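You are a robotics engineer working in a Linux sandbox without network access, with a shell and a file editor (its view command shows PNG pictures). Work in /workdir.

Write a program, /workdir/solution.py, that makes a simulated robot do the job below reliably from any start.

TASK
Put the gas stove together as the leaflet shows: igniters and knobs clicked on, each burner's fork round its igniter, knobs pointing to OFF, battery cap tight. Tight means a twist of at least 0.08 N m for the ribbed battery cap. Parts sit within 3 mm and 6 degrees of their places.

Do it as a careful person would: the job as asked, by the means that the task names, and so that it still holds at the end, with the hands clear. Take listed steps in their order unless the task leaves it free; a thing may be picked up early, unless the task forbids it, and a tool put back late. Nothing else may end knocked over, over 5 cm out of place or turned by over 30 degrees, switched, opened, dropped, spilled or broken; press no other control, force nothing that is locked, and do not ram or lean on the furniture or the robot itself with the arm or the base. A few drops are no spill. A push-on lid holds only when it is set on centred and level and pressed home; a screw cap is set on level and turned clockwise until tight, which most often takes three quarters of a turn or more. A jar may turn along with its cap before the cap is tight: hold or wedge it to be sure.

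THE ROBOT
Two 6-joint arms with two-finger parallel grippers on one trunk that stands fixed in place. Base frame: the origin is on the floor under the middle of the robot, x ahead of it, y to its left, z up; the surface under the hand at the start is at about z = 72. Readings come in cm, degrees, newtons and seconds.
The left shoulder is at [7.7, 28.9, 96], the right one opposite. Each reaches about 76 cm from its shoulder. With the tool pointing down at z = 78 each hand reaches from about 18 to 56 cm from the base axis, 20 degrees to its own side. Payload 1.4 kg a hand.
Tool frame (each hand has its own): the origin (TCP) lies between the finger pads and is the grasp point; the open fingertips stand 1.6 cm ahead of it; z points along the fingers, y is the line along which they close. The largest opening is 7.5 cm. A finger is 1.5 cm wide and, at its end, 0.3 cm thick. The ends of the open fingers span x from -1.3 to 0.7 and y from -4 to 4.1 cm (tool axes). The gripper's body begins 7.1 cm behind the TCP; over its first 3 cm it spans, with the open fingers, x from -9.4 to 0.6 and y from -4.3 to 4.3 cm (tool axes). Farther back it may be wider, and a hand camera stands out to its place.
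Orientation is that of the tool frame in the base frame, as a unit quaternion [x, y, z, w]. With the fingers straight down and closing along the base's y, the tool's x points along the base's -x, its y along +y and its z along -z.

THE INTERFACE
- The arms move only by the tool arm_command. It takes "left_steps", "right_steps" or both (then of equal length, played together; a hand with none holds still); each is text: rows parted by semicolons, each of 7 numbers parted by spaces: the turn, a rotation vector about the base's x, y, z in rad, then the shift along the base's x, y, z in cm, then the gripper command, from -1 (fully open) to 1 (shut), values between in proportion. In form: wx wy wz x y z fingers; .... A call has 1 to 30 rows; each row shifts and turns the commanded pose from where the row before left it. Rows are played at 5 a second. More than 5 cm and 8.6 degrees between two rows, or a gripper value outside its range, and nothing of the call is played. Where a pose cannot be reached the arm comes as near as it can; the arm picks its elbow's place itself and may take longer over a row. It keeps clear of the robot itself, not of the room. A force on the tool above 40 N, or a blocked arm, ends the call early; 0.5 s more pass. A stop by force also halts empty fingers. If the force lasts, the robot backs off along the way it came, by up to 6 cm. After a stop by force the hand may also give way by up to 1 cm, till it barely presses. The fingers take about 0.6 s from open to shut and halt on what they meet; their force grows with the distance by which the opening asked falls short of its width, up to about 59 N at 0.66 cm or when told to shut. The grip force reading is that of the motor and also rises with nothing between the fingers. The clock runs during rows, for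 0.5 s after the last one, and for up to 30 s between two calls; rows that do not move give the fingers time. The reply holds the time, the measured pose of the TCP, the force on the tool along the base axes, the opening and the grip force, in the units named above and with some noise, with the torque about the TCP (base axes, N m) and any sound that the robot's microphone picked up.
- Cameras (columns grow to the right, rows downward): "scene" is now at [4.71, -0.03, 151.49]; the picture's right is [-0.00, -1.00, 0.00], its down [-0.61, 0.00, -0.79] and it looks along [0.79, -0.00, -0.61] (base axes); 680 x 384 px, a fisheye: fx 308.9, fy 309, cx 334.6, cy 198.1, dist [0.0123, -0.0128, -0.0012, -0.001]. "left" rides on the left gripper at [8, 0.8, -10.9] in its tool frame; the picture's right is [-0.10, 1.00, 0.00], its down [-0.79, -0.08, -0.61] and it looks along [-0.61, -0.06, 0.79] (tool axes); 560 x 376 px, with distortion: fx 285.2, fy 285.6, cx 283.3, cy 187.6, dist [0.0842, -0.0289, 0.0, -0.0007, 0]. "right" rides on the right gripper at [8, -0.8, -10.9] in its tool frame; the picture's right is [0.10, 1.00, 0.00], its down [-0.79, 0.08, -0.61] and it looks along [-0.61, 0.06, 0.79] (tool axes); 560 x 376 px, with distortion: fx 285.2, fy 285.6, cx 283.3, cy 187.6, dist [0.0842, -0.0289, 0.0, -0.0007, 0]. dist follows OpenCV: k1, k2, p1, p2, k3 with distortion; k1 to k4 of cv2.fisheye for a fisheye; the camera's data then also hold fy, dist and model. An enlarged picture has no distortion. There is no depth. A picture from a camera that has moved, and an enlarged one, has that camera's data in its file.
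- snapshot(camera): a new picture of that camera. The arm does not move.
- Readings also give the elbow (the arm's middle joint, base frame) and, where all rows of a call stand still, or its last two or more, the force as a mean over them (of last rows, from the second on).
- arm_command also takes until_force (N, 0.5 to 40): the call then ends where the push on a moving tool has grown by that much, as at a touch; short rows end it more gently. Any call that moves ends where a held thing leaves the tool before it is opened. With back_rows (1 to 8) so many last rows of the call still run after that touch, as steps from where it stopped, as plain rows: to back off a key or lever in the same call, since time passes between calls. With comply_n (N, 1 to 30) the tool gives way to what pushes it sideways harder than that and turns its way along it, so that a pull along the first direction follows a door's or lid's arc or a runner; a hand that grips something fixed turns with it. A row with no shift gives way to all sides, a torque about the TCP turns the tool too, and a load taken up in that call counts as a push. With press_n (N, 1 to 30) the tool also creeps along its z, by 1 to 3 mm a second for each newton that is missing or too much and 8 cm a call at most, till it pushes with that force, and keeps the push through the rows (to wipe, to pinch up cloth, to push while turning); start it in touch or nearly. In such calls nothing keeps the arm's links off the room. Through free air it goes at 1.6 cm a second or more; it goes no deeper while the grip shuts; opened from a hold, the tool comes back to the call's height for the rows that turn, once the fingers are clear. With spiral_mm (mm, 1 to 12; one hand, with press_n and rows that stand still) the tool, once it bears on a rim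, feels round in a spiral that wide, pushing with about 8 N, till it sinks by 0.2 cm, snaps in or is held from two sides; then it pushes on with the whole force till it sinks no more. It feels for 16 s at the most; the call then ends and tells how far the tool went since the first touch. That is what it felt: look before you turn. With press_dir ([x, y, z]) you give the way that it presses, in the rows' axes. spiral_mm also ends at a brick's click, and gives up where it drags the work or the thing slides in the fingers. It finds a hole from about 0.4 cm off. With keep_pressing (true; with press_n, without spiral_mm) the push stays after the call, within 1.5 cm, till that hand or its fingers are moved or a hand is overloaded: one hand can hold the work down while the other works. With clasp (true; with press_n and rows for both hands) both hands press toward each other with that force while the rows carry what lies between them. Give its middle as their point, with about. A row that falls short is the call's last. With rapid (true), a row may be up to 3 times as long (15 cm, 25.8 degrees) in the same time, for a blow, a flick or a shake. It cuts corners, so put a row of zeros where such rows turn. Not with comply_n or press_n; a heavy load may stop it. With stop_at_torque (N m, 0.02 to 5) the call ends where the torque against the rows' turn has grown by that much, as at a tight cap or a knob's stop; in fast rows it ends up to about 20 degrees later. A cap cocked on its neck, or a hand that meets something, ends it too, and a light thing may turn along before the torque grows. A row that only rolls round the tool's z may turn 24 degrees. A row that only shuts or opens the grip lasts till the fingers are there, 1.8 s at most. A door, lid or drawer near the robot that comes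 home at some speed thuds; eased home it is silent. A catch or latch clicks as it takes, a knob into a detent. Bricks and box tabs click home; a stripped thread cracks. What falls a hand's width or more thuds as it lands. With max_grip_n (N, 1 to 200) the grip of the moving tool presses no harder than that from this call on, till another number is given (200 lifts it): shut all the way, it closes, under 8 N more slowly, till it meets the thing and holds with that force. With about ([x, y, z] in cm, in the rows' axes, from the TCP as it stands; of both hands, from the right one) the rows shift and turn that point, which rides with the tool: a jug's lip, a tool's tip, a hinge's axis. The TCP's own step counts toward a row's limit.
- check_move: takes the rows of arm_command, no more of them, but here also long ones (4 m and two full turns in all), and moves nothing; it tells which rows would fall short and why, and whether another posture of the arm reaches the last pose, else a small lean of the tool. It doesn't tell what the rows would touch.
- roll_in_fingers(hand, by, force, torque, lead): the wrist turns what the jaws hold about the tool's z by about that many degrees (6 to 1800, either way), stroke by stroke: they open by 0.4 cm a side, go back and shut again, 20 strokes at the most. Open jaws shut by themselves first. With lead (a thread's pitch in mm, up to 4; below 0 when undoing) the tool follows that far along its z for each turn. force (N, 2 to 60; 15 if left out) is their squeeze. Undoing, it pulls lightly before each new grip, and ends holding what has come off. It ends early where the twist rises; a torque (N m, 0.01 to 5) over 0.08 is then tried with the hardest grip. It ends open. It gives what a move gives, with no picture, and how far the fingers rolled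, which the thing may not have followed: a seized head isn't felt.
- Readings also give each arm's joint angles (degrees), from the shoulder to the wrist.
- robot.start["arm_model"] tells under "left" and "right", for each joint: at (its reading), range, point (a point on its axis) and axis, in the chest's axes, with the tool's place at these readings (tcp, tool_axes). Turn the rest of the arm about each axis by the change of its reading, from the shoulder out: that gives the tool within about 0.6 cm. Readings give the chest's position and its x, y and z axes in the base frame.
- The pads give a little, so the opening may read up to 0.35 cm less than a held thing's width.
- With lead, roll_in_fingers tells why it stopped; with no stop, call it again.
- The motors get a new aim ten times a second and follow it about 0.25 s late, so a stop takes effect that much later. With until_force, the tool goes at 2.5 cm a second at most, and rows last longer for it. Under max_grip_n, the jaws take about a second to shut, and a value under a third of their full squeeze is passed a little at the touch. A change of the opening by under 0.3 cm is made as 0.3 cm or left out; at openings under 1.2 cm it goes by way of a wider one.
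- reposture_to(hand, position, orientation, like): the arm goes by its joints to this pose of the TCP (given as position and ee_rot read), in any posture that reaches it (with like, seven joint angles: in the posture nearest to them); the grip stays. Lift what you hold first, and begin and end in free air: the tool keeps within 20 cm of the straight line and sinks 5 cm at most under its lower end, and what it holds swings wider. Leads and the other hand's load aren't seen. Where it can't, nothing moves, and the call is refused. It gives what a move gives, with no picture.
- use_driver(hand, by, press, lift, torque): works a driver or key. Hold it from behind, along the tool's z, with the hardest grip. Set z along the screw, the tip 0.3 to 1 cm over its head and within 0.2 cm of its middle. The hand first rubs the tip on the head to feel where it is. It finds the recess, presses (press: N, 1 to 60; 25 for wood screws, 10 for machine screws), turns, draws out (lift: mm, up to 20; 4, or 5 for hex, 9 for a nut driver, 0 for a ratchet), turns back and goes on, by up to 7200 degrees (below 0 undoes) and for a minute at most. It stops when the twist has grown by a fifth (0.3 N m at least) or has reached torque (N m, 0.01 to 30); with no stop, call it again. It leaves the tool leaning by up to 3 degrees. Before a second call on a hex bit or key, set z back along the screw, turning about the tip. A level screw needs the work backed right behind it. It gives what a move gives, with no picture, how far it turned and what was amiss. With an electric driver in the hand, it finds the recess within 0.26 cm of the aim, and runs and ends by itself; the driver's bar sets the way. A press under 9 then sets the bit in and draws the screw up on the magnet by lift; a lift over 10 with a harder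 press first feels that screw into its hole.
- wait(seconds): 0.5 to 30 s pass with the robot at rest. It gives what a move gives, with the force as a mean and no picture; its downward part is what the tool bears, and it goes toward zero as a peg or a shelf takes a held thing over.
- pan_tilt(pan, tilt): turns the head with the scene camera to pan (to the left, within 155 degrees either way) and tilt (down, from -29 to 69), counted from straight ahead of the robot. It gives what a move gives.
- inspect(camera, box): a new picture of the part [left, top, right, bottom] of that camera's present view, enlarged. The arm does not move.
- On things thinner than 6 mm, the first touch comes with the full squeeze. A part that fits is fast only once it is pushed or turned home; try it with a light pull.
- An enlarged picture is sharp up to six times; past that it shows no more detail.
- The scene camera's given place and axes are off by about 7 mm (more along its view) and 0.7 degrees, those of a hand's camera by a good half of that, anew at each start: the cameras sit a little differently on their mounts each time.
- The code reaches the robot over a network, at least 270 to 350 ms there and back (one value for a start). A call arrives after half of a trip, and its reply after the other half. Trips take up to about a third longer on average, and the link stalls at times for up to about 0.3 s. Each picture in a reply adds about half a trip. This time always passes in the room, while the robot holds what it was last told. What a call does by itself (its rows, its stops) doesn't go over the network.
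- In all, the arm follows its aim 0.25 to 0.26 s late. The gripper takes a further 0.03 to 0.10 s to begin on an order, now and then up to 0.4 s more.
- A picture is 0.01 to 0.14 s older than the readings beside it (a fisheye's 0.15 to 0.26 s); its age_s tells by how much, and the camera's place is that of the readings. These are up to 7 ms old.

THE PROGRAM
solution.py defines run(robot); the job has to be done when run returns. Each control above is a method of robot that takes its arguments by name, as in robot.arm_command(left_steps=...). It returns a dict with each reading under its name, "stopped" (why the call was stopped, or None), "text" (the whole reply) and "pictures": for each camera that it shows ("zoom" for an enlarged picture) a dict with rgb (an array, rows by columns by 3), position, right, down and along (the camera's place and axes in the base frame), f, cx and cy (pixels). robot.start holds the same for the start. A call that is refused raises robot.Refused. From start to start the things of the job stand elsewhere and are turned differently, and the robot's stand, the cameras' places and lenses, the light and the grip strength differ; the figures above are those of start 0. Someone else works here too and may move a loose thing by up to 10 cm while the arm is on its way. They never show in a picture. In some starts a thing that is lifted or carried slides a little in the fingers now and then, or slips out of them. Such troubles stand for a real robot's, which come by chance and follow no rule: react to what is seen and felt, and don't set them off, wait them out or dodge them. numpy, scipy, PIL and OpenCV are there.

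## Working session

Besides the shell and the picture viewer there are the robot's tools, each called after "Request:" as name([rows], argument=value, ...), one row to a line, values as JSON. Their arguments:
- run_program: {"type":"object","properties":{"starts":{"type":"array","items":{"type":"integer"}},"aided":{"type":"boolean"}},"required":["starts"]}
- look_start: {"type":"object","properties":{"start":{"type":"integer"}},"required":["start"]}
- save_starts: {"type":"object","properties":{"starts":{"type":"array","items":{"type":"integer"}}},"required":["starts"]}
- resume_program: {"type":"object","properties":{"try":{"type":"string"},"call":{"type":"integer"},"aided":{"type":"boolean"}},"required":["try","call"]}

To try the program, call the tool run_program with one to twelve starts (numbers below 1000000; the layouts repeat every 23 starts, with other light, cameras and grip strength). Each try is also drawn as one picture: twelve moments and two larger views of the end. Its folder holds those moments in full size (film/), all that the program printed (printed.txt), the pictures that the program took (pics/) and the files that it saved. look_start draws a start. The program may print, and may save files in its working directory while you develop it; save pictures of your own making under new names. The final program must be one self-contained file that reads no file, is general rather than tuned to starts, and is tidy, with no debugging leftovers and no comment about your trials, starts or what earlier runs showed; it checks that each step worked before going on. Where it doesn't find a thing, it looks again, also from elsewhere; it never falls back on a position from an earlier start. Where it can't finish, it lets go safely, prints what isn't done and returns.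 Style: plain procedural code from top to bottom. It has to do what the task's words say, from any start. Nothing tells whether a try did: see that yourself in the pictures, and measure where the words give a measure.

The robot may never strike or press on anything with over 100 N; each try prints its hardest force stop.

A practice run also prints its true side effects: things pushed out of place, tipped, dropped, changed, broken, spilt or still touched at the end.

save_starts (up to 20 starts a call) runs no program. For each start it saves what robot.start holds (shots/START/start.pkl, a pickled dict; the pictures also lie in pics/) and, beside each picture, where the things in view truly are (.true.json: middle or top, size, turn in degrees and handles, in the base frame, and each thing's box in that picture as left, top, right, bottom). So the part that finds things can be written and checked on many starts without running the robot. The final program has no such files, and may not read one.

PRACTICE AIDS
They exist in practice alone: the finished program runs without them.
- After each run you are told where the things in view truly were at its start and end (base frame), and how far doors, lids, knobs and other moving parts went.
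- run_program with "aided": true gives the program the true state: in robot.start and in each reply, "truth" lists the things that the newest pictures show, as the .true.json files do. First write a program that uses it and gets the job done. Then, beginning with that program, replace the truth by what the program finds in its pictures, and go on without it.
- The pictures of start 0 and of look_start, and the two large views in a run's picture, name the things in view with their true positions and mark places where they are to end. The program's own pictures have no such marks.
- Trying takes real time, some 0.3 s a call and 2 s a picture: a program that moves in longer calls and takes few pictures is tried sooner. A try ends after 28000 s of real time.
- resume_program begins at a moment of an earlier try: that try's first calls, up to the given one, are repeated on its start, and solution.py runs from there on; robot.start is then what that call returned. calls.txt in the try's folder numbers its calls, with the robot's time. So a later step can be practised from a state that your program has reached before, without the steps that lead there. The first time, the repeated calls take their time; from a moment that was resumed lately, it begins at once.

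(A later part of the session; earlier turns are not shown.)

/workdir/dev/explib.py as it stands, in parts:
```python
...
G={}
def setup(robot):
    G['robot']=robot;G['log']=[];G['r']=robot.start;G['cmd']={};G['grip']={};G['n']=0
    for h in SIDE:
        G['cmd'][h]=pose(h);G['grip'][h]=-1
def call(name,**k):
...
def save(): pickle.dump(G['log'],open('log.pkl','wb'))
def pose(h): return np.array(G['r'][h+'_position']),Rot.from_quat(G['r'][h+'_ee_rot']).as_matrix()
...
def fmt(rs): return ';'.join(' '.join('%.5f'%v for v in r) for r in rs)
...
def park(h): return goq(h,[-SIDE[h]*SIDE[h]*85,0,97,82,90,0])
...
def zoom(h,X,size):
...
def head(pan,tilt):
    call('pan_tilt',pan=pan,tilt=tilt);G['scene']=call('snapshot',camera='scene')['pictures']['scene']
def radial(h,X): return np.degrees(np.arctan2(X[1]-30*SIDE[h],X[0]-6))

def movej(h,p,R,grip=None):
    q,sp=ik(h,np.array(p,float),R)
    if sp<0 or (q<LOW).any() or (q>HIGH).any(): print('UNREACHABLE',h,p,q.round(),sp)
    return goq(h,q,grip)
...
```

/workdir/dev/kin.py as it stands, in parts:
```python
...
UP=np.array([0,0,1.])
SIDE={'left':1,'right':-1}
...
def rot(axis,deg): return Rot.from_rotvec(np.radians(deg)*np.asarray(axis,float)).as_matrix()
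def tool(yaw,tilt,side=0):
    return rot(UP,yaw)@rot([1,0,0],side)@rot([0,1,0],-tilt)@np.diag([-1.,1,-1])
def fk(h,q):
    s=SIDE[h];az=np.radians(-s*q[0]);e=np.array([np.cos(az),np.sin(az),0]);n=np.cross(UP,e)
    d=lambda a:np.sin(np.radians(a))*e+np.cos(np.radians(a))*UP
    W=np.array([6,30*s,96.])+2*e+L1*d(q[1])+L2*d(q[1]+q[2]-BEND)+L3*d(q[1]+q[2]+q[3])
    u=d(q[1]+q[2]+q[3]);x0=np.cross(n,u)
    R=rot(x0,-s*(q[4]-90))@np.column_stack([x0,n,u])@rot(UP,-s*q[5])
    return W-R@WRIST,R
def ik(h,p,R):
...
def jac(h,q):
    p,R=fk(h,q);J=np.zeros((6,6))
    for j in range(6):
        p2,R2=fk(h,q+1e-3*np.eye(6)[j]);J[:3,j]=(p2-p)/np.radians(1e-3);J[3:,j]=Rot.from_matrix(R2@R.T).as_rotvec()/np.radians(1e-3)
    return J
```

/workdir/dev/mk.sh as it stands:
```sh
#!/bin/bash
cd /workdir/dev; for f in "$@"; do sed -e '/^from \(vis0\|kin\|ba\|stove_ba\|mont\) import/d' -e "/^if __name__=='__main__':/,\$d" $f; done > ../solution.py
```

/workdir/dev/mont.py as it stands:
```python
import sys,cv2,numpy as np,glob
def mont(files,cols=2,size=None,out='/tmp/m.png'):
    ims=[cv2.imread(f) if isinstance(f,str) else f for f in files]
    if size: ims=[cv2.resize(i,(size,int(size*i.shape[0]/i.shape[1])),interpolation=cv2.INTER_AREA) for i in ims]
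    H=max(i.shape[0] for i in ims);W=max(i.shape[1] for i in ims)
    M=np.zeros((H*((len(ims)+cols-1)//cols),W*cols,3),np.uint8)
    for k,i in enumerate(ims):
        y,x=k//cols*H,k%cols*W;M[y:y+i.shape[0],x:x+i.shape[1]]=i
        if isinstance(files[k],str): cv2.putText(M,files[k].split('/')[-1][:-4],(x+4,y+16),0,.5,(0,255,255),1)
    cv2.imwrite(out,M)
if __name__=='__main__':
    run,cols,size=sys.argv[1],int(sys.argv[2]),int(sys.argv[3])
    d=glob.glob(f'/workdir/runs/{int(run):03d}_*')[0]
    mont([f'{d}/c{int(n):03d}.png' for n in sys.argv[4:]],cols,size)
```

View /tmp/m.png

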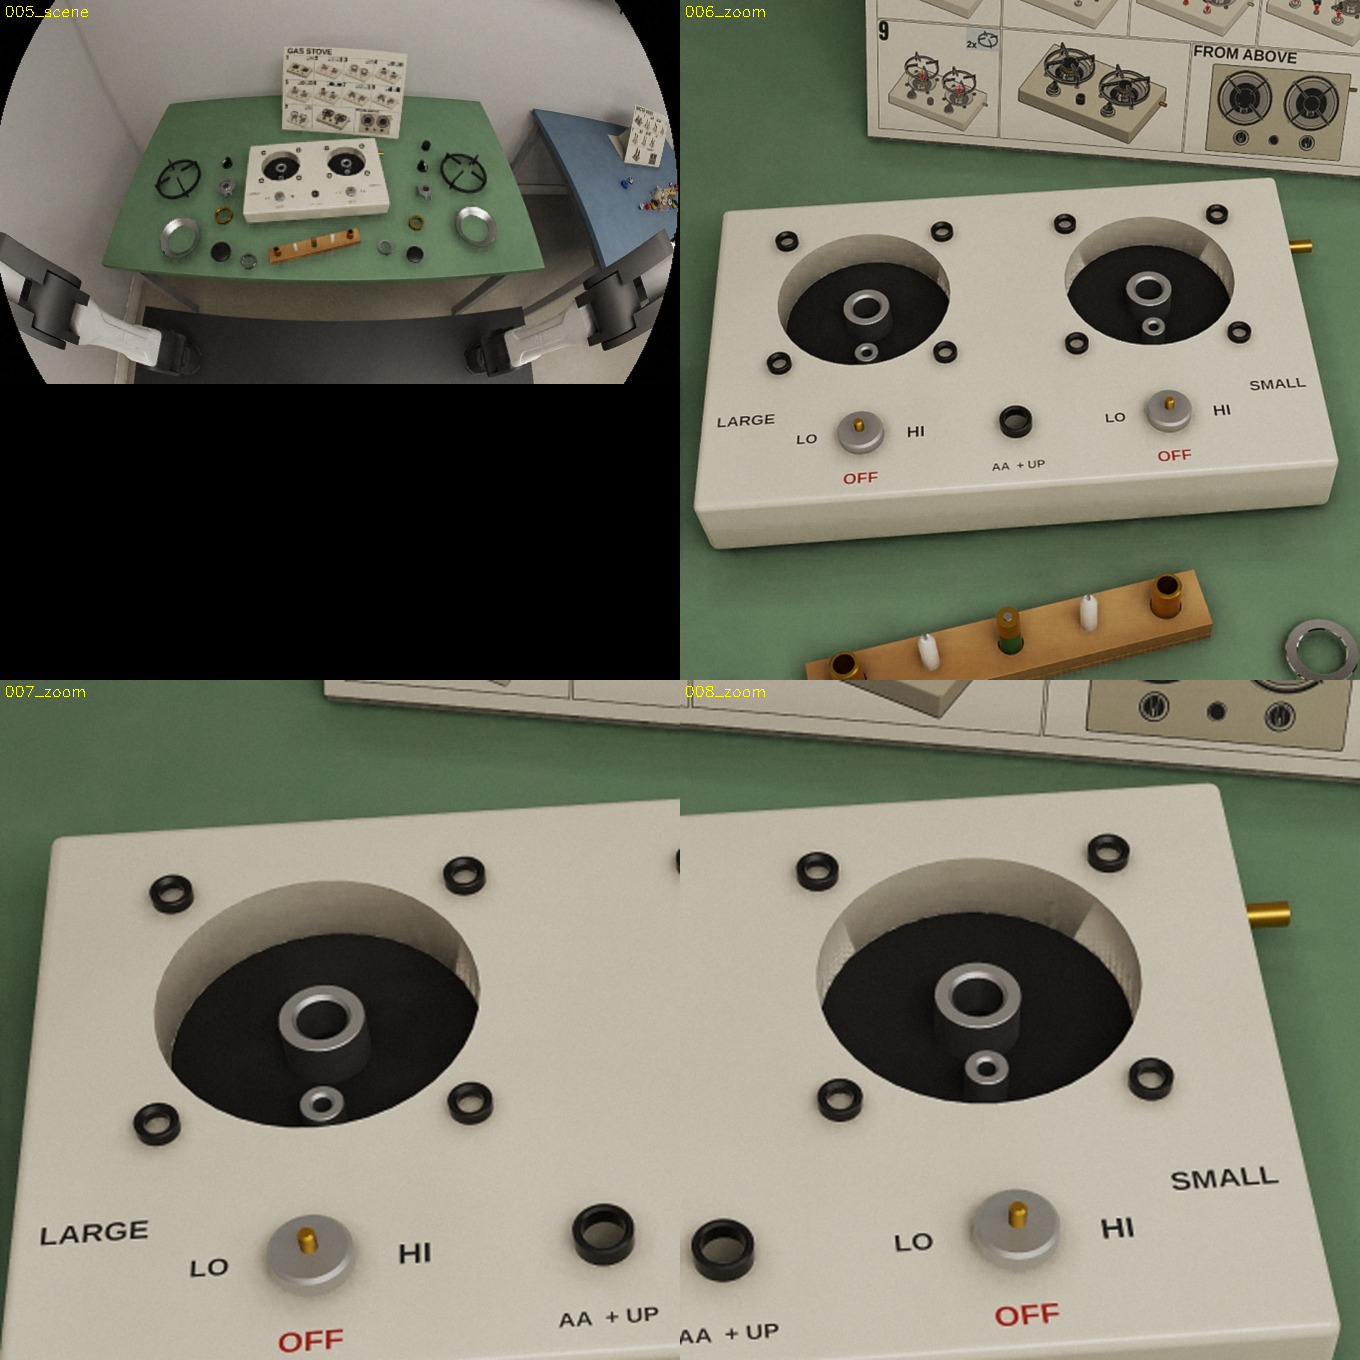

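```bash
cd /workdir/dev; cat > e7.py <<'EOF'
def run(robot):
    setup(robot)
    T=[t for t in robot.start['truth'] if 'gas stove' in t['name']]
    for h in SIDE: park(h)
    if not T:
        head(0,50);T=[t for t in G['log'][-1][3]['truth'] if 'gas stove' in t['name']]
    c=np.array(T[0]['centre']);Rs=rot(UP,T[0]['yaw']);c[2]=73
    head(float(np.degrees(np.arctan2(c[1],c[0]))),52)
    for u in (-38,0,38): zoom('scene',c+Rs@[u,-5,0],190)
    save()
EOF
./mk.sh kin.py explib.py e7.py
```

```text
(no output)
```

Request:
run_program(starts=[0,1,2,3,4,5,6,7,8,10], aided=true)

```text
start 0: the program ran to its end; ended at 12 s after 7 calls; force stops 0; side effects: none; picture: runs/011_start0/film.png
truly, at the start (base frame, cm): cream gas stove middle [61.2, 4.7, 75.9], turned -85.0 degrees; brass mixer tube middle [36.6, 14.8, 74.6], turned -75.0 degrees; drip ring middle [41.0, 45.6, 72.9], turned -88.0 degrees; large burner head middle [58.4, 33.6, 73.4], turned -64.0 degrees; large flame ring middle [49.2, 33.0, 72.6], turned -89.0 degrees; large burner cap middle [37.1, 31.5, 72.7], turned -92.0 degrees; black pan support middle [62.6, 52.5, 74.4], turned -97.0 degrees; chrome knob bezel middle [34.8, 23.2, 72.4], turned -78.0 degrees; brass mixer tube middle [41.9, -4.5, 74.6], turned -75.0 degrees; drip ring middle [44.8, -42.6, 72.9], turned -107.0 degrees; small burner head middle [56.9, -28.3, 73.4], turned -82.0 degrees; small flame ring middle [46.8, -23.9, 72.6], turned -99.0 degrees; small burner cap middle [36.7, -22.2, 72.7], turned -84.0 degrees; black pan support middle [64.9, -43.3, 74.4], turned -92.0 degrees; chrome knob bezel middle [39.3, -14.3, 72.4], turned -102.0 degrees; green igniter battery middle [39.3, 5.1, 75.1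], turned -75.0 degrees
truly, at the end (base frame, cm): cream gas stove middle [61.2, 4.7, 75.9], turned -85.0 degrees; brass mixer tube middle [36.6, 14.8, 74.6], turned -75.0 degrees; drip ring middle [41.0, 45.6, 72.9], turned -88.0 degrees; large burner head middle [58.4, 33.6, 73.4], turned -64.0 degrees; large flame ring middle [49.2, 33.0, 72.6], turned -89.0 degrees; large burner cap middle [37.1, 31.5, 72.7], turned -92.0 degrees; black pan support middle [62.6, 52.5, 74.4], turned -97.0 degrees; chrome knob bezel middle [34.8, 23.2, 72.4], turned -78.0 degrees; brass mixer tube middle [41.9, -4.5, 74.6], turned -75.0 degrees; drip ring middle [44.8, -42.6, 72.9], turned -107.0 degrees; small burner head middle [56.9, -28.3, 73.4], turned -82.0 degrees; small flame ring middle [46.8, -23.9, 72.6], turned -99.0 degrees; small burner cap middle [36.7, -22.2, 72.7], turned -84.0 degrees; black pan support middle [64.9, -43.3, 74.4], turned -92.0 degrees; chrome knob bezel middle [39.3, -14.3, 72.4], turned -102.0 degrees; green igniter battery middle [39.3, 5.1, 75.1], turned -75.0 degrees

start 1: the program ran to its end; ended at 11 s after 7 calls; force stops 0; side effects: none; picture: runs/011_start1/film.png
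truly, at the start (base frame, cm): cream gas stove middle [62.5, 2.9, 75.9], turned -91.0 degrees; brass mixer tube middle [38.3, 13.1, 74.6], turned -74.0 degrees; drip ring middle [39.9, 48.6, 72.9], turned -92.0 degrees; large burner head middle [55.8, 35.7, 73.4], turned -80.0 degrees; large flame ring middle [46.2, 29.8, 72.6], turned -105.0 degrees; large burner cap middle [35.9, 36.1, 72.7], turned -111.0 degrees; black pan support middle [64.3, 51.0, 74.4], turned -96.0 degrees; chrome knob bezel middle [36.2, 20.5, 72.4], turned -107.0 degrees; brass mixer tube middle [43.8, -6.1, 74.6], turned -74.0 degrees; drip ring middle [42.9, -40.2, 72.9], turned -106.0 degrees; small burner head middle [55.9, -24.2, 73.4], turned -113.0 degrees; small flame ring middle [47.5, -25.1, 72.6], turned -119.0 degrees; small burner cap middle [39.7, -26.0, 72.7], turned -121.0 degrees; black pan support middle [62.3, -38.4, 74.4], turned -88.0 degrees; chrome knob bezel middle [37.8, -18.0, 72.4], turned -95.0 degrees; green igniter battery middle [41.0, 3.5, 75.1], turned -74.0 degrees
truly, at the end (base frame, cm): cream gas stove middle [62.5, 2.9, 75.9], turned -91.0 degrees; brass mixer tube middle [38.3, 13.1, 74.6], turned -74.0 degrees; drip ring middle [39.9, 48.6, 72.9], turned -92.0 degrees; large burner head middle [55.8, 35.7, 73.4], turned -80.0 degrees; large flame ring middle [46.2, 29.8, 72.6], turned -105.0 degrees; large burner cap middle [35.9, 36.1, 72.7], turned -111.0 degrees; black pan support middle [64.3, 51.0, 74.4], turned -96.0 degrees; chrome knob bezel middle [36.2, 20.5, 72.4], turned -107.0 degrees; brass mixer tube middle [43.8, -6.1, 74.6], turned -74.0 degrees; drip ring middle [42.9, -40.2, 72.9], turned -106.0 degrees; small burner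 head middle [55.9, -24.2, 73.4], turned -113.0 degrees; small flame ring middle [47.5, -25.1, 72.6], turned -119.0 degrees; small burner cap middle [39.7, -26.0, 72.7], turned -121.0 degrees; black pan support middle [62.3, -38.4, 74.4], turned -88.0 degrees; chrome knob bezel middle [37.8, -18.0, 72.4], turned -95.0 degrees; green igniter battery middle [41.0, 3.5, 75.1], turned -74.0 degrees

start 2: the program ran to its end; ended at 12 s after 7 calls; force stops 0; side effects: none; picture: runs/011_start2/film.png
truly, at the start (base frame, cm): cream gas stove middle [56.4, 20.7, 75.9], turned -85.0 degrees; brass mixer tube middle [35.9, 30.2, 74.6], turned -96.0 degrees; drip ring middle [37.8, 66.5, 72.9], turned -108.0 degrees; large burner head middle [54.3, 49.0, 73.4], turned -90.0 degrees; large flame ring middle [43.1, 52.5, 72.6], turned -105.0 degrees; large burner cap middle [34.3, 51.6, 72.7], turned -83.0 degrees; black pan support middle [63.5, 66.0, 74.4], turned -53.0 degrees; chrome knob bezel middle [31.4, 42.4, 72.4], turned -98.0 degrees; brass mixer tube middle [33.9, 10.3, 74.6], turned -96.0 degrees; drip ring middle [36.8, -27.1, 72.9], turned -92.0 degrees; small burner head middle [55.5, -10.5, 73.4], turned -82.0 degrees; small flame ring middle [46.5, -12.3, 72.6], turned -78.0 degrees; small burner cap middle [32.1, -11.7, 72.7], turned -77.0 degrees; black pan support middle [55.1, -26.2, 74.4], turned -87.0 degrees; chrome knob bezel middle [35.4, -0.9, 72.4], turned -91.0 degrees; green igniter battery middle [34.9, 20.2, 75.1], turned -96.0 degrees
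truly, at the end (base frame, cm): cream gas stove middle [56.4, 20.7, 75.9], turned -85.0 degrees; brass mixer tube middle [35.9, 30.2, 74.6], turned -96.0 degrees; drip ring middle [37.8, 66.5, 72.9], turned -108.0 degrees; large burner head middle [54.3, 49.0, 73.4], turned -90.0 degrees; large flame ring middle [43.1, 52.5, 72.6], turned -105.0 degrees; large burner cap middle [34.3, 51.6, 72.7], turned -83.0 degrees; black pan support middle [63.5, 66.0, 74.4], turned -53.0 degrees; chrome knob bezel middle [31.4, 42.4, 72.4], turned -98.0 degrees; brass mixer tube middle [33.9, 10.3, 74.6], turned -96.0 degrees; drip ring middle [36.8, -27.1, 72.9], turned -92.0 degrees; small burner head middle [55.5, -10.5, 73.4], turned -82.0 degrees; small flame ring middle [46.5, -12.3, 72.6], turned -78.0 degrees; small burner cap middle [32.1, -11.7, 72.7], turned -77.0 degrees; black pan support middle [55.1, -26.2, 74.4], turned -87.0 degrees; chrome knob bezel middle [35.4, -0.9, 72.4], turned -91.0 degrees; green igniter battery middle [34.9, 20.2, 75.1], turned -96.0 degrees

start 3: the program ran to its end; ended at 11 s after 7 calls; force stops 0; side effects: none; picture: runs/011_start3/film.png
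truly, at the start (base frame, cm): cream gas stove middle [57.3, 2.6, 75.9], turned -92.0 degrees; brass mixer tube middle [39.4, 14.0, 74.6], turned -98.0 degrees; drip ring middle [41.2, 48.8, 72.9], turned -94.0 degrees; large flame ring middle [48.9, 31.5, 72.6], turned -107.0 degrees; large burner cap middle [39.5, 36.2, 72.7], turned -93.0 degrees; black pan support middle [61.6, 52.4, 74.4], turned -75.0 degrees; chrome knob bezel middle [38.3, 22.9, 72.4], turned -62.0 degrees; brass mixer tube middle [36.6, -5.8, 74.6], turned -98.0 degrees; drip ring middle [41.9, -38.8, 72.9], turned -74.0 degrees; small burner head middle [60.2, -28.1, 73.4], turned -90.0 degrees; small flame ring middle [47.7, -24.4, 72.6], turned -86.0 degrees; small burner cap middle [35.4, -22.1, 72.7], turned -87.0 degrees; black pan support middle [61.3, -42.4, 74.4], turned -98.0 degrees; chrome knob bezel middle [35.1, -14.7, 72.4], turned -85.0 degrees; green igniter battery middle [38.0, 4.1, 75.1], turned -98.0 degrees; white igniter middle [38.7, 9.1, 75.4], turned -98.0 degrees
truly, at the end (base frame, cm): cream gas stove middle [57.3, 2.6, 75.9], turned -92.0 degrees; brass mixer tube middle [39.4, 14.0, 74.6], turned -98.0 degrees; drip ring middle [41.2, 48.8, 72.9], turned -94.0 degrees; large burner head middle [58.6, 31.5, 73.4], turned -78.0 degrees; large flame ring middle [48.9, 31.5, 72.6], turned -107.0 degrees; large burner cap middle [39.5, 36.2, 72.7], turned -93.0 degrees; black pan support middle [61.6, 52.4, 74.4], turned -75.0 degrees; chrome knob bezel middle [38.3, 22.9, 72.4], turned -62.0 degrees; brass mixer tube middle [36.6, -5.8, 74.6], turned -98.0 degrees; drip ring middle [41.9, -38.8, 72.9], turned -74.0 degrees; small burner head middle [60.2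, -28.1, 73.4], turned -90.0 degrees; small flame ring middle [47.7, -24.4, 72.6], turned -86.0 degrees; small burner cap middle [35.4, -22.1, 72.7], turned -87.0 degrees; black pan support middle [61.3, -42.4, 74.4], turned -98.0 degrees; chrome knob bezel middle [35.1, -14.7, 72.4], turned -85.0 degrees; green igniter battery middle [38.0, 4.1, 75.1], turned -98.0 degrees

start 4: the program ran to its end; ended at 10 s after 7 calls; force stops 0; side effects: none; picture: runs/011_start4/film.png
truly, at the start (base frame, cm): cream gas stove middle [62.4, 6.0, 75.9], turned -92.0 degrees; brass mixer tube middle [41.0, 14.1, 74.6], turned -92.0 degrees; drip ring middle [44.5, 47.1, 72.9], turned -86.0 degrees; large burner head middle [60.3, 36.3, 73.4], turned -93.0 degrees; large flame ring middle [47.4, 33.1, 72.6], turned -86.0 degrees; large burner cap middle [38.3, 32.5, 72.7], turned -93.0 degrees; black pan support middle [62.3, 50.0, 74.4], turned -88.0 degrees; chrome knob bezel middle [43.5, 23.8, 72.4], turned -84.0 degrees; brass mixer tube middle [40.2, -5.9, 74.6], turned -92.0 degrees; drip ring middle [40.0, -41.8, 72.9], turned -87.0 degrees; small burner head middle [58.1, -20.7, 73.4], turned -71.0 degrees; small flame ring middle [48.2, -26.4, 72.6], turned -96.0 degrees; small burner cap middle [36.0, -27.6, 72.7], turned -118.0 degrees; black pan support middle [61.7, -39.0, 74.4], turned -91.0 degrees; chrome knob bezel middle [37.7, -13.3, 72.4], turned -74.0 degrees; green igniter battery middle [40.6, 4.1, 75.1], turned -92.0 degrees
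truly, at the end (base frame, cm): cream gas stove middle [62.4, 6.0, 75.9], turned -92.0 degrees; brass mixer tube middle [41.0, 14.1, 74.6], turned -92.0 degrees; drip ring middle [44.5, 47.1, 72.9], turned -86.0 degrees; large burner head middle [60.3, 36.3, 73.4], turned -93.0 degrees; large flame ring middle [47.4, 33.1, 72.6], turned -86.0 degrees; large burner cap middle [38.3, 32.5, 72.7], turned -93.0 degrees; black pan support middle [62.3, 50.0, 74.4], turned -88.0 degrees; chrome knob bezel middle [43.5, 23.8, 72.4], turned -84.0 degrees; brass mixer tube middle [40.2, -5.9, 74.6], turned -92.0 degrees; drip ring middle [40.0, -41.8, 72.9], turned -87.0 degrees; small burner head middle [58.1, -20.7, 73.4], turned -71.0 degrees; small flame ring middle [48.2, -26.4, 72.6], turned -96.0 degrees; small burner cap middle [36.0, -27.6, 72.7], turned -118.0 degrees; black pan support middle [61.7, -39.0, 74.4], turned -91.0 degrees; chrome knob bezel middle [37.7, -13.3, 72.4], turned -74.0 degrees; green igniter battery middle [40.6, 4.1, 75.1], turned -92.0 degrees

start 5: the program ran to its end; ended at 11 s after 7 calls; force stops 0; side effects: none; picture: runs/011_start5/film.png
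truly, at the start (base frame, cm): cream gas stove middle [61.5, 2.7, 75.9], turned -90.0 degrees; brass mixer tube middle [44.6, 9.4, 74.6], turned -92.0 degrees; drip ring middle [41.5, 51.6, 72.9], turned -100.0 degrees; large burner head middle [60.4, 30.1, 73.4], turned -110.0 degrees; large flame ring middle [49.5, 32.8, 72.6], turned -58.0 degrees; large burner cap middle [38.4, 35.4, 72.7], turned -104.0 degrees; black pan support middle [65.0, 50.9, 74.4], turned -81.0 degrees; chrome knob bezel middle [35.4, 20.5, 72.4], turned -112.0 degrees; brass mixer tube middle [43.9, -10.6, 74.6], turned -92.0 degrees; drip ring middle [41.5, -37.9, 72.9], turned -78.0 degrees; small burner head middle [60.2, -23.8, 73.4], turned -88.0 degrees; small flame ring middle [48.2, -24.0, 72.6], turned -83.0 degrees; small burner cap middle [36.5, -23.7, 72.7], turned -98.0 degrees; black pan support middle [61.7, -37.1, 74.4], turned -95.0 degrees; chrome knob bezel middle [35.0, -8.5, 72.4], turned -96.0 degrees; green igniter battery middle [44.2, -0.6, 75.1], turned -92.0 degrees
truly, at the end (base frame, cm): cream gas stove middle [61.5, 2.7, 75.9], turned -90.0 degrees; brass mixer tube middle [44.6, 9.4, 74.6], turned -92.0 degrees; drip ring middle [41.5, 51.6, 72.9], turned -100.0 degrees; large burner head middle [60.4, 30.1, 73.4], turned -110.0 degrees; large flame ring middle [49.5, 32.8, 72.6], turned -58.0 degrees; large burner cap middle [38.4, 35.4, 72.7], turned -104.0 degrees; black pan support middle [65.0, 50.9, 74.4], turned -81.0 degrees; chrome knob bezel middle [35.4, 20.5, 72.4], turned -112.0 degrees; brass mixer tube middle [43.9, -10.6, 74.6], turned -92.0 degrees; drip ring middle [41.5, -37.9, 72.9], turned -78.0 degrees; small burner head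 middle [60.2, -23.8, 73.4], turned -88.0 degrees; small flame ring middle [48.2, -24.0, 72.6], turned -83.0 degrees; small burner cap middle [36.5, -23.7, 72.7], turned -98.0 degrees; black pan support middle [61.7, -37.1, 74.4], turned -95.0 degrees; chrome knob bezel middle [35.0, -8.5, 72.4], turned -96.0 degrees; green igniter battery middle [44.2, -0.6, 75.1], turned -92.0 degrees

start 6: the program ran to its end; ended at 10 s after 7 calls; force stops 0; side effects: none; picture: runs/011_start6/film.png
truly, at the start (base frame, cm): cream gas stove middle [61.1, 4.7, 75.9], turned -95.0 degrees; brass mixer tube middle [34.7, 15.2, 74.6], turned -70.0 degrees; drip ring middle [40.6, 53.3, 72.9], turned -76.0 degrees; large burner head middle [57.7, 31.9, 73.4], turned -89.0 degrees; large flame ring middle [45.7, 33.1, 72.6], turned -92.0 degrees; large burner cap middle [36.8, 36.1, 72.7], turned -57.0 degrees; black pan support middle [62.2, 49.8, 74.4], turned -113.0 degrees; chrome knob bezel middle [34.2, 26.3, 72.4], turned -88.0 degrees; brass mixer tube middle [41.6, -3.6, 74.6], turned -70.0 degrees; drip ring middle [42.4, -43.2, 72.9], turned -83.0 degrees; small burner head middle [59.0, -22.4, 73.4], turned -101.0 degrees; small flame ring middle [51.0, -24.2, 72.6], turned -78.0 degrees; small burner cap middle [41.6, -27.0, 72.7], turned -125.0 degrees; black pan support middle [61.6, -37.4, 74.4], turned -90.0 degrees; chrome knob bezel middle [38.9, -18.9, 72.4], turned -99.0 degrees; green igniter battery middle [38.2, 5.8, 75.1], turned -70.0 degrees
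truly, at the end (base frame, cm): cream gas stove middle [61.1, 4.7, 75.9], turned -95.0 degrees; brass mixer tube middle [34.7, 15.2, 74.6], turned -70.0 degrees; drip ring middle [40.6, 53.3, 72.9], turned -76.0 degrees; large burner head middle [57.7, 31.9, 73.4], turned -89.0 degrees; large flame ring middle [45.7, 33.1, 72.6], turned -92.0 degrees; large burner cap middle [36.8, 36.1, 72.7], turned -57.0 degrees; black pan support middle [62.2, 49.8, 74.4], turned -113.0 degrees; chrome knob bezel middle [34.2, 26.3, 72.4], turned -88.0 degrees; brass mixer tube middle [41.6, -3.6, 74.6], turned -70.0 degrees; drip ring middle [42.4, -43.2, 72.9], turned -83.0 degrees; small burner head middle [59.0, -22.4, 73.4], turned -101.0 degrees; small flame ring middle [51.0, -24.2, 72.6], turned -78.0 degrees; small burner cap middle [41.6, -27.0, 72.7], turned -125.0 degrees; black pan support middle [61.6, -37.4, 74.4], turned -90.0 degrees; chrome knob bezel middle [38.9, -18.9, 72.4], turned -99.0 degrees; green igniter battery middle [38.2, 5.8, 75.1], turned -70.0 degrees

start 7: the program ran to its end; ended at 11 s after 7 calls; force stops 0; side effects: none; picture: runs/011_start7/film.png
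truly, at the start (base frame, cm): cream gas stove middle [58.7, 2.0, 75.9], turned -92.0 degrees; brass mixer tube middle [38.0, 15.3, 74.6], turned -97.0 degrees; drip ring middle [44.4, 49.8, 72.9], turned -129.0 degrees; large burner head middle [60.5, 33.4, 73.4], turned -98.0 degrees; large flame ring middle [50.4, 35.5, 72.6], turned -91.0 degrees; large burner cap middle [38.8, 34.7, 72.7], turned -106.0 degrees; black pan support middle [68.7, 49.5, 74.4], turned -96.0 degrees; chrome knob bezel middle [35.7, 27.1, 72.4], turned -93.0 degrees; brass mixer tube middle [35.5, -4.5, 74.6], turned -97.0 degrees; drip ring middle [38.6, -34.8, 72.9], turned -90.0 degrees; small burner head middle [61.0, -24.7, 73.4], turned -89.0 degrees; small flame ring middle [50.8, -24.7, 72.6], turned -70.0 degrees; small burner cap middle [36.2, -22.0, 72.7], turned -71.0 degrees; black pan support middle [61.5, -40.0, 74.4], turned -82.0 degrees; chrome knob bezel middle [37.0, -12.8, 72.4], turned -77.0 degrees; green igniter battery middle [36.8, 5.4, 75.1], turned -97.0 degrees
truly, at the end (base frame, cm): cream gas stove middle [58.7, 2.0, 75.9], turned -92.0 degrees; brass mixer tube middle [38.0, 15.3, 74.6], turned -97.0 degrees; drip ring middle [44.4, 49.8, 72.9], turned -129.0 degrees; large burner head middle [60.5, 33.4, 73.4], turned -98.0 degrees; large flame ring middle [50.4, 35.5, 72.6], turned -91.0 degrees; large burner cap middle [38.8, 34.7, 72.7], turned -106.0 degrees; black pan support middle [68.7, 49.5, 74.4], turned -96.0 degrees; chrome knob bezel middle [35.7, 27.1, 72.4], turned -93.0 degrees; brass mixer tube middle [35.5, -4.5, 74.6], turned -97.0 degrees; drip ring middle [38.6, -34.8, 72.9], turned -90.0 degrees; small burner head middle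 [61.0, -24.7, 73.4], turned -89.0 degrees; small flame ring middle [50.8, -24.7, 72.6], turned -70.0 degrees; small burner cap middle [36.2, -22.0, 72.7], turned -71.0 degrees; black pan support middle [61.5, -40.0, 74.4], turned -82.0 degrees; chrome knob bezel middle [37.0, -12.8, 72.4], turned -77.0 degrees; green igniter battery middle [36.8, 5.4, 75.1], turned -97.0 degrees

start 8: the program ran to its end; ended at 11 s after 7 calls; force stops 0; side effects: none; picture: runs/011_start8/film.png
truly, at the start (base frame, cm): cream gas stove middle [58.6, 6.0, 75.9], turned -85.0 degrees; brass mixer tube middle [38.6, 17.3, 74.6], turned -100.0 degrees; drip ring middle [41.0, 50.3, 72.9], turned -82.0 degrees; large burner head middle [58.2, 35.0, 73.4], turned -79.0 degrees; large flame ring middle [47.2, 34.9, 72.6], turned -99.0 degrees; large burner cap middle [36.0, 34.8, 72.7], turned -116.0 degrees; black pan support middle [61.6, 50.6, 74.4], turned -80.0 degrees; chrome knob bezel middle [37.7, 25.0, 72.4], turned -88.0 degrees; brass mixer tube middle [35.2, -2.4, 74.6], turned -100.0 degrees; drip ring middle [39.6, -42.0, 72.9], turned -86.0 degrees; small burner head middle [56.5, -28.6, 73.4], turned -78.0 degrees; small flame ring middle [47.5, -28.6, 72.6], turned -81.0 degrees; small burner cap middle [39.3, -22.7, 72.7], turned -61.0 degrees; black pan support middle [60.6, -42.6, 74.4], turned -87.0 degrees; chrome knob bezel middle [35.8, -11.8, 72.4], turned -105.0 degrees; green igniter battery middle [36.9, 7.4, 75.1], turned -100.0 degrees
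truly, at the end (base frame, cm): cream gas stove middle [58.6, 6.0, 75.9], turned -85.0 degrees; brass mixer tube middle [38.6, 17.3, 74.6], turned -100.0 degrees; drip ring middle [41.0, 50.3, 72.9], turned -82.0 degrees; large burner head middle [58.2, 35.0, 73.4], turned -79.0 degrees; large flame ring middle [47.2, 34.9, 72.6], turned -99.0 degrees; large burner cap middle [36.0, 34.8, 72.7], turned -116.0 degrees; black pan support middle [61.6, 50.6, 74.4], turned -80.0 degrees; chrome knob bezel middle [37.7, 25.0, 72.4], turned -88.0 degrees; brass mixer tube middle [35.2, -2.4, 74.6], turned -100.0 degrees; drip ring middle [39.6, -42.0, 72.9], turned -86.0 degrees; small burner head middle [56.5, -28.6, 73.4], turned -78.0 degrees; small flame ring middle [47.5, -28.6, 72.6], turned -81.0 degrees; small burner cap middle [39.3, -22.7, 72.7], turned -61.0 degrees; black pan support middle [60.6, -42.6, 74.4], turned -87.0 degrees; chrome knob bezel middle [35.8, -11.8, 72.4], turned -105.0 degrees; green igniter battery middle [36.9, 7.4, 75.1], turned -100.0 degrees

start 10: the program ran to its end; ended at 13 s after 7 calls; force stops 0; side effects: none; picture: runs/011_start10/film.png
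truly, at the start (base frame, cm): cream gas stove middle [41.3, 38.2, 75.9], turned -94.0 degrees; brass mixer tube middle [20.7, 51.5, 74.6], turned -88.0 degrees; drip ring middle [24.4, 82.8, 72.9], turned -93.0 degrees; large burner head middle [43.9, 70.5, 73.4], turned -92.0 degrees; large flame ring middle [33.5, 66.8, 72.6], turned -88.0 degrees; large burner cap middle [24.3, 67.8, 72.7], turned -62.0 degrees; black pan support middle [46.4, 86.4, 74.4], turned -100.0 degrees; chrome knob bezel middle [21.2, 59.2, 72.4], turned -111.0 degrees; brass mixer tube middle [21.3, 31.5, 74.6], turned -88.0 degrees; drip ring middle [25.3, -8.4, 72.9], turned -99.0 degrees; small burner head middle [43.9, 9.8, 73.4], turned -80.0 degrees; small flame ring middle [29.5, 10.1, 72.6], turned -104.0 degrees; small burner cap middle [21.8, 13.6, 72.7], turned -108.0 degrees; black pan support middle [46.2, -3.8, 74.4], turned -96.0 degrees; chrome knob bezel middle [20.3, 24.0, 72.4], turned -83.0 degrees; green igniter battery middle [21.0, 41.5, 75.1], turned -88.0 degrees
truly, at the end (base frame, cm): cream gas stove middle [41.3, 38.2, 75.9], turned -94.0 degrees; brass mixer tube middle [20.7, 51.5, 74.6], turned -88.0 degrees; drip ring middle [24.4, 82.8, 72.9], turned -93.0 degrees; large burner head middle [43.9, 70.5, 73.4], turned -92.0 degrees; large flame ring middle [33.5, 66.8, 72.6], turned -88.0 degrees; large burner cap middle [24.3, 67.8, 72.7], turned -62.0 degrees; black pan support middle [46.4, 86.4, 74.4], turned -100.0 degrees; chrome knob bezel middle [21.2, 59.2, 72.4], turned -111.0 degrees; brass mixer tube middle [21.3, 31.5, 74.6], turned -88.0 degrees; drip ring middle [25.3, -8.4, 72.9], turned -99.0 degrees; small burner head middle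 [43.9, 9.8, 73.4], turned -80.0 degrees; small flame ring middle [29.5, 10.1, 72.6], turned -104.0 degrees; small burner cap middle [21.8, 13.6, 72.7], turned -108.0 degrees; black pan support middle [46.2, -3.8, 74.4], turned -96.0 degrees; chrome knob bezel middle [20.3, 24.0, 72.4], turned -83.0 degrees; green igniter battery middle [21.0, 41.5, 75.1], turned -88.0 degrees
```

```bash
cd /workdir/dev; python3 -c "
from mont import mont
import cv2
fs=[]
for s in (1,2,5,10):
    fs+= [f'/workdir/runs/011_start{s}/c00{n}.png' for n in (5,6,7)]
mont(fs,3,420)"; ls /workdir/runs/011_start2
```

```text
c004.png
c005.png
c006.png
c007.png
calls.txt
film
film.png
log.pkl
pics
printed.txt
solution.py
```

View /tmp/m.png

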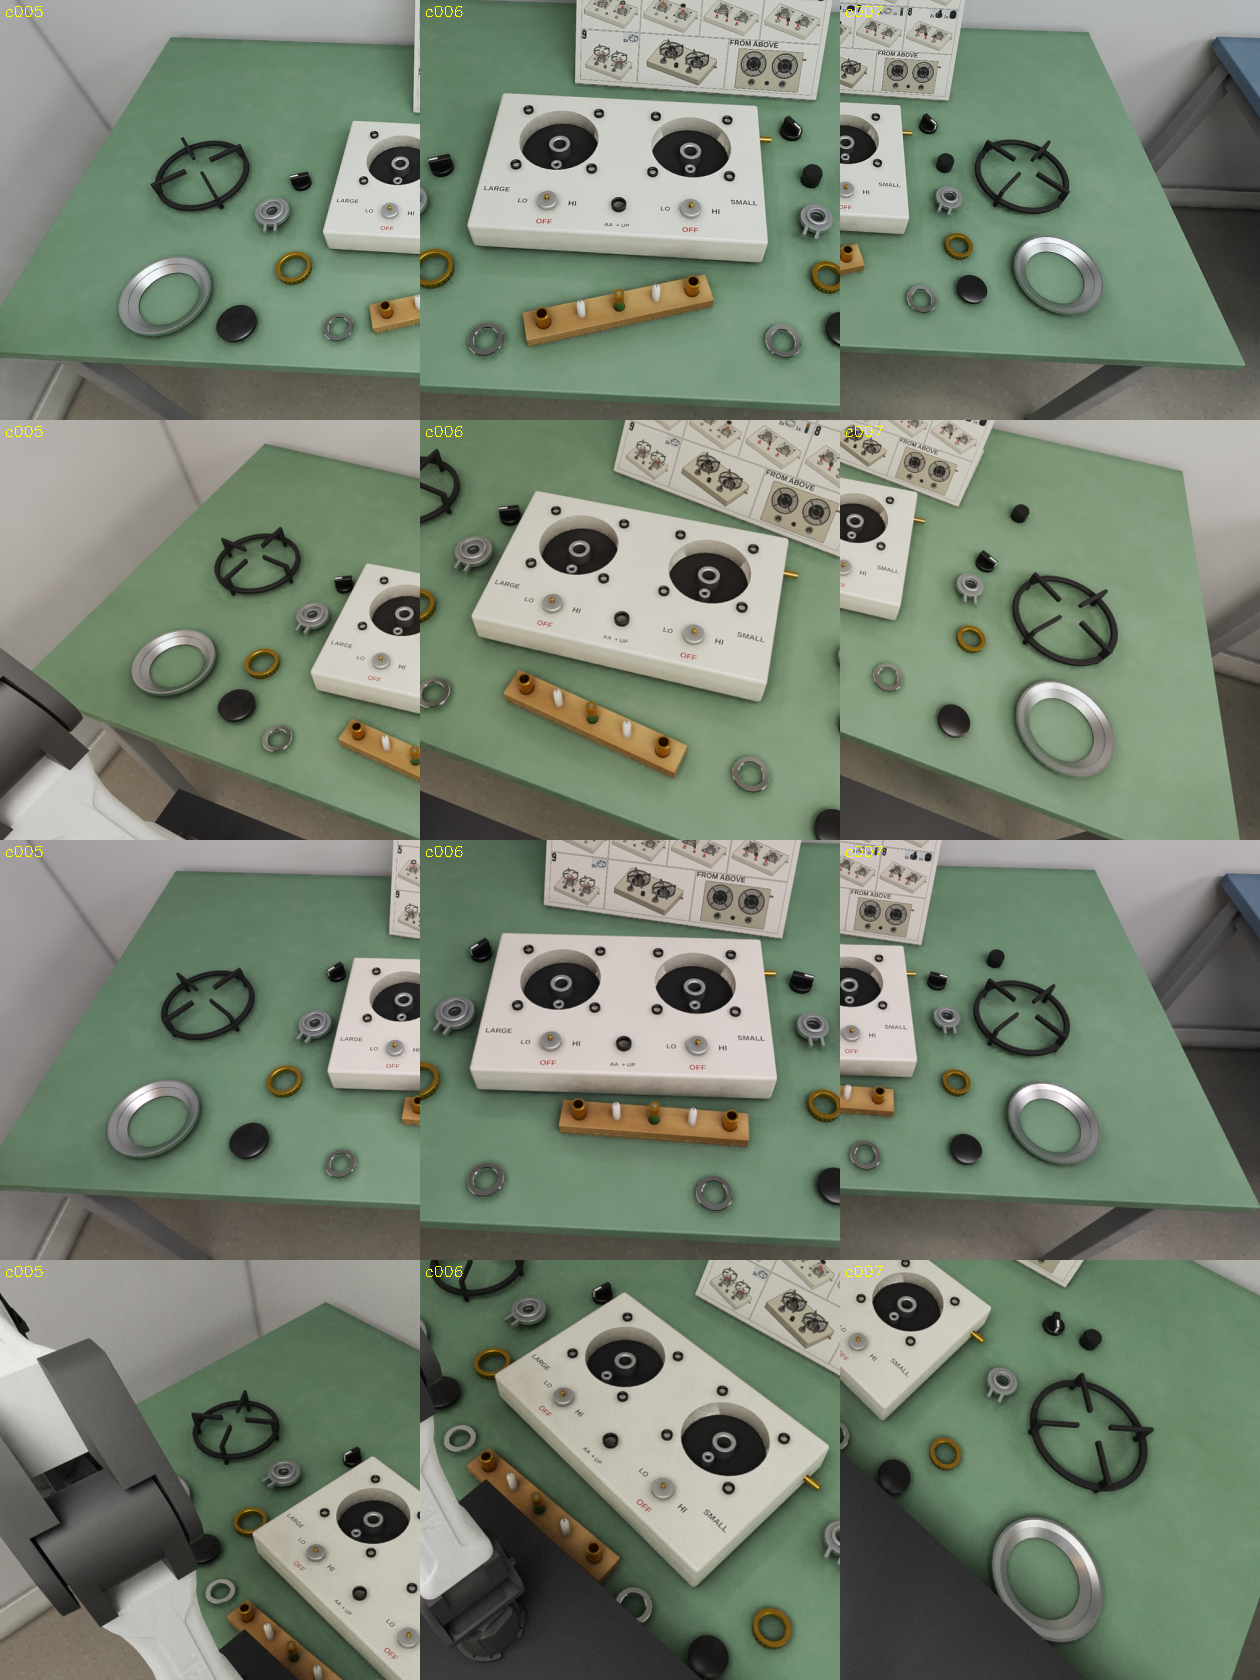

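```bash
cd /workdir/dev; cat > e8.py <<'EOF'
def jq(h): return np.delete(np.array(G['r'][h+'_joint angles']),2)
def qcall(seq,**k):
    a={}
    for h,qs in seq.items():
        rs=[]
        for q in qs:
            p,R=fk(h,q);c,C=G['cmd'][h];rs.append(np.r_[Rot.from_matrix(R@C.T).as_rotvec(),p-c,G['grip'][h]]);G['cmd'][h]=(p,R)
        a[h+'_steps']=fmt(rs)
    return call('arm_command',**a,**k)
def run(robot):
    setup(robot);rg=np.random.default_rng(1);q0={}
    for h,X,t in (('left',[58,22,86],22),('right',[60,-10,87],33)):
        R=tool(radial(h,X),t);movej(h,X,R);q0[h]=ik(h,np.array(X,float),R)[0];print(h,q0[h].round(1),ik(h,np.array(X,float),R)[1],np.degrees(np.linalg.solve(jac(h,q0[h]),[0,0,-1,0,0,0])).round(2))
    out=[];band=np.array([.5,1.9,1.45,1.1,.8,.6])
    for sg in ([1,1,1,-1,1,1],[-1,1,-1,1,-1,-1]):
        sg=np.array(sg)
        for m,n in ((1,1),(1,3),(2,2),(2,5),(3,3)):
            E={h:[] for h in SIDE}
            for i in range(12):
                B=sg*(2*band+m*np.array([.6,1,1,1,.6,.6]));seq={}
                for h in SIDE:
                    q=q0[h]+rg.uniform(-.4,.4,6);nb=max(n,2)
                    seq[h]=[q-B/2,q-B,q-B,q-B]+([q-B*.5] if n==1 else [])+[q-B*(1-(j+1)/n) for j in range(n)]
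                qcall(seq)
                for h in SIDE: E[h].append(seq[h][-1]-ik(h,*pose(h))[0])
            for h in SIDE: print(sg,m,n,h,np.mean(E[h][1:],0).round(2),np.std(E[h][1:],0).round(2),G['r']['stopped'])
    save()
EOF
./mk.sh kin.py explib.py e8.py
```

```text
(no output)
```

Request:
run_program(starts=[0])

```text
start 0: the program crashed; ended at 94 s after 43 calls; force stops 0; side effects: none; picture: runs/012_start0/film.png
truly, at the start (base frame, cm): cream gas stove middle [61.2, 4.7, 75.9], turned -85.0 degrees; brass mixer tube middle [36.6, 14.8, 74.6], turned -75.0 degrees; drip ring middle [41.0, 45.6, 72.9], turned -88.0 degrees; large burner head middle [58.4, 33.6, 73.4], turned -64.0 degrees; large flame ring middle [49.2, 33.0, 72.6], turned -89.0 degrees; large burner cap middle [37.1, 31.5, 72.7], turned -92.0 degrees; black pan support middle [62.6, 52.5, 74.4], turned -97.0 degrees; chrome knob bezel middle [34.8, 23.2, 72.4], turned -78.0 degrees; brass mixer tube middle [41.9, -4.5, 74.6], turned -75.0 degrees; drip ring middle [44.8, -42.6, 72.9], turned -107.0 degrees; small burner head middle [56.9, -28.3, 73.4], turned -82.0 degrees; small flame ring middle [46.8, -23.9, 72.6], turned -99.0 degrees; small burner cap middle [36.7, -22.2, 72.7], turned -84.0 degrees; black pan support middle [64.9, -43.3, 74.4], turned -92.0 degrees; chrome knob bezel middle [39.3, -14.3, 72.4], turned -102.0 degrees; green igniter battery middle [39.3, 5.1, 75.1], turned -75.0 degrees
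truly, at the end (base frame, cm): cream gas stove middle [61.2, 4.7, 75.9], turned -85.0 degrees; brass mixer tube middle [36.6, 14.8, 74.6], turned -75.0 degrees; drip ring middle [41.0, 45.6, 72.9], turned -88.0 degrees; large burner head middle [58.4, 33.6, 73.4], turned -64.0 degrees; large flame ring middle [49.2, 33.0, 72.6], turned -89.0 degrees; large burner cap middle [37.1, 31.5, 72.7], turned -92.0 degrees; black pan support middle [62.6, 52.5, 74.4], turned -97.0 degrees; chrome knob bezel middle [34.8, 23.2, 72.4], turned -78.0 degrees; brass mixer tube middle [41.9, -4.5, 74.6], turned -75.0 degrees; drip ring middle [44.8, -42.6, 72.9], turned -107.0 degrees; small burner head middle [56.9, -28.3, 73.4], turned -82.0 degrees; small flame ring middle [46.8, -23.9, 72.6], turned -99.0 degrees; small burner cap middle [36.7, -22.2, 72.7], turned -84.0 degrees; black pan support middle [64.9, -43.3, 74.4], turned -92.0 degrees; chrome knob bezel middle [39.3, -14.3, 72.4], turned -102.0 degrees; green igniter battery middle [39.3, 5.1, 75.1], turned -75.0 degrees
left [ 8.7 51.3 58.4 48.3 90.   0. ] 3.859505969665257 [ 0.    0.32  1.71 -2.02  0.    0.  ]
right [20.3 53.  56.2 37.9 90.   0. ] 3.4913279199979925 [ 0.    0.3   1.73 -2.03  0.    0.  ]
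[ 1  1  1 -1  1  1] 1 1 left [ 0.46  1.43  0.77 -1.25  0.74  0.69] [0.07 0.21 0.37 0.26 0.08 0.07] None
[ 1  1  1 -1  1  1] 1 1 right [ 0.59  1.51  0.99 -1.07  0.93  0.76] [0.07 0.19 0.57 0.32 0.14 0.08] None
[ 1  1  1 -1  1  1] 1 3 left [ 0.49  1.46  0.52 -1.1   0.75  0.84] [0.07 0.19 0.34 0.21 0.11 0.06] None
[ 1  1  1 -1  1  1] 1 3 right [ 0.51  1.52  0.76 -0.98  0.85  0.77] [0.09 0.24 0.34 0.18 0.14 0.12] None
[ 1  1  1 -1  1  1] 2 2 left [ 0.42  1.13  0.5  -1.39  0.84  0.95] [0.08 0.21 0.39 0.25 0.1  0.13] None
[ 1  1  1 -1  1  1] 2 2 right [ 0.45  1.35  0.71 -1.18  1.    0.84] [0.09 0.39 0.53 0.28 0.13 0.12] None
Traceback (most recent call last):
  File "solution.py", line 126, in run
    qcall(seq)
    ~~~~~^^^^^
  File "solution.py", line 111, in qcall
    return call('arm_command',**a,**k)
  File "solution.py", line 41, in call
    r=getattr(G['robot'],name)(**k);G['n']+=1
Refused: row 1 steps farther than a row can; nothing moved
```

```bash
cd /workdir/dev; cat > crop.py <<'EOF'
import cv2,sys,glob
from mont import mont
def crop(f,x,y,s,out=460):
    im=cv2.imread(f);im=cv2.copyMakeBorder(im,300,300,300,300,0)[y+300-s//2:y+300+s//2,x+300-s//2:x+300+s//2]
    im=(255*(im/255.)**.7).astype('uint8')
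    return cv2.resize(im,(out,out),interpolation=cv2.INTER_CUBIC)
EOF
python3 -c "
from crop import *
d='/workdir/runs/005_start0/c%03d.png'
mont([crop(d%18,302,205,230),crop(d%76,305,90,230),crop(d%76,352,285,130),crop(d%58,195,255,190),crop(d%62,130,225,190),crop(d%34,322,190,220)],3)"
```

```text
(no output)
```

View /tmp/m.png

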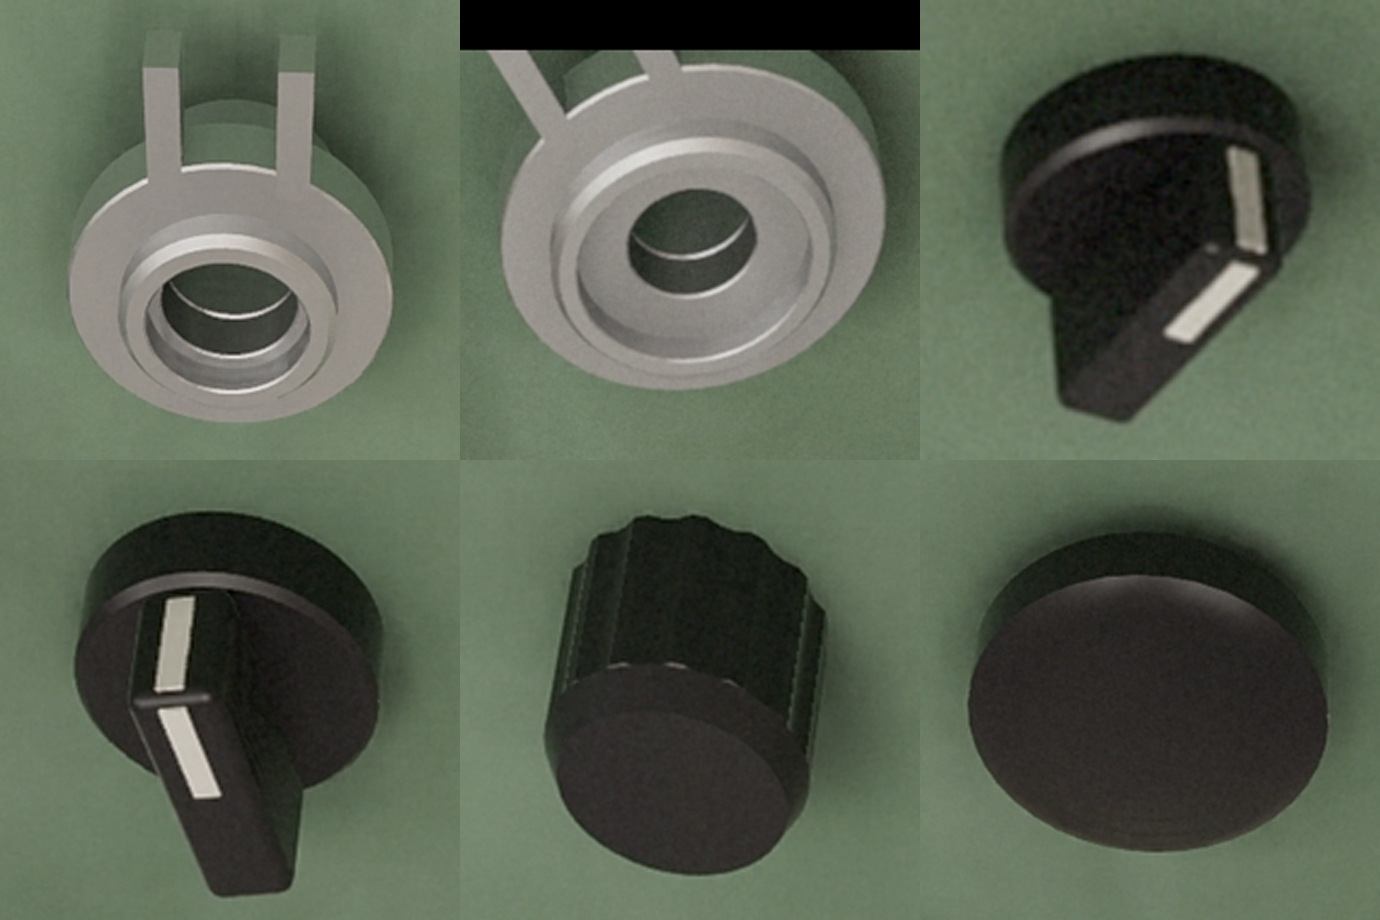

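```bash
cd /workdir/dev; python3 -c "
from crop import *
d='/workdir/runs/005_start0/c%03d.png'
g=lambda f:(255*(cv2.imread(f)/255.)**.6).astype('uint8')
mont([g(d%7),g(d%10),g(d%13),g(d%103)],2,680)"
```

```text
(no output)
```

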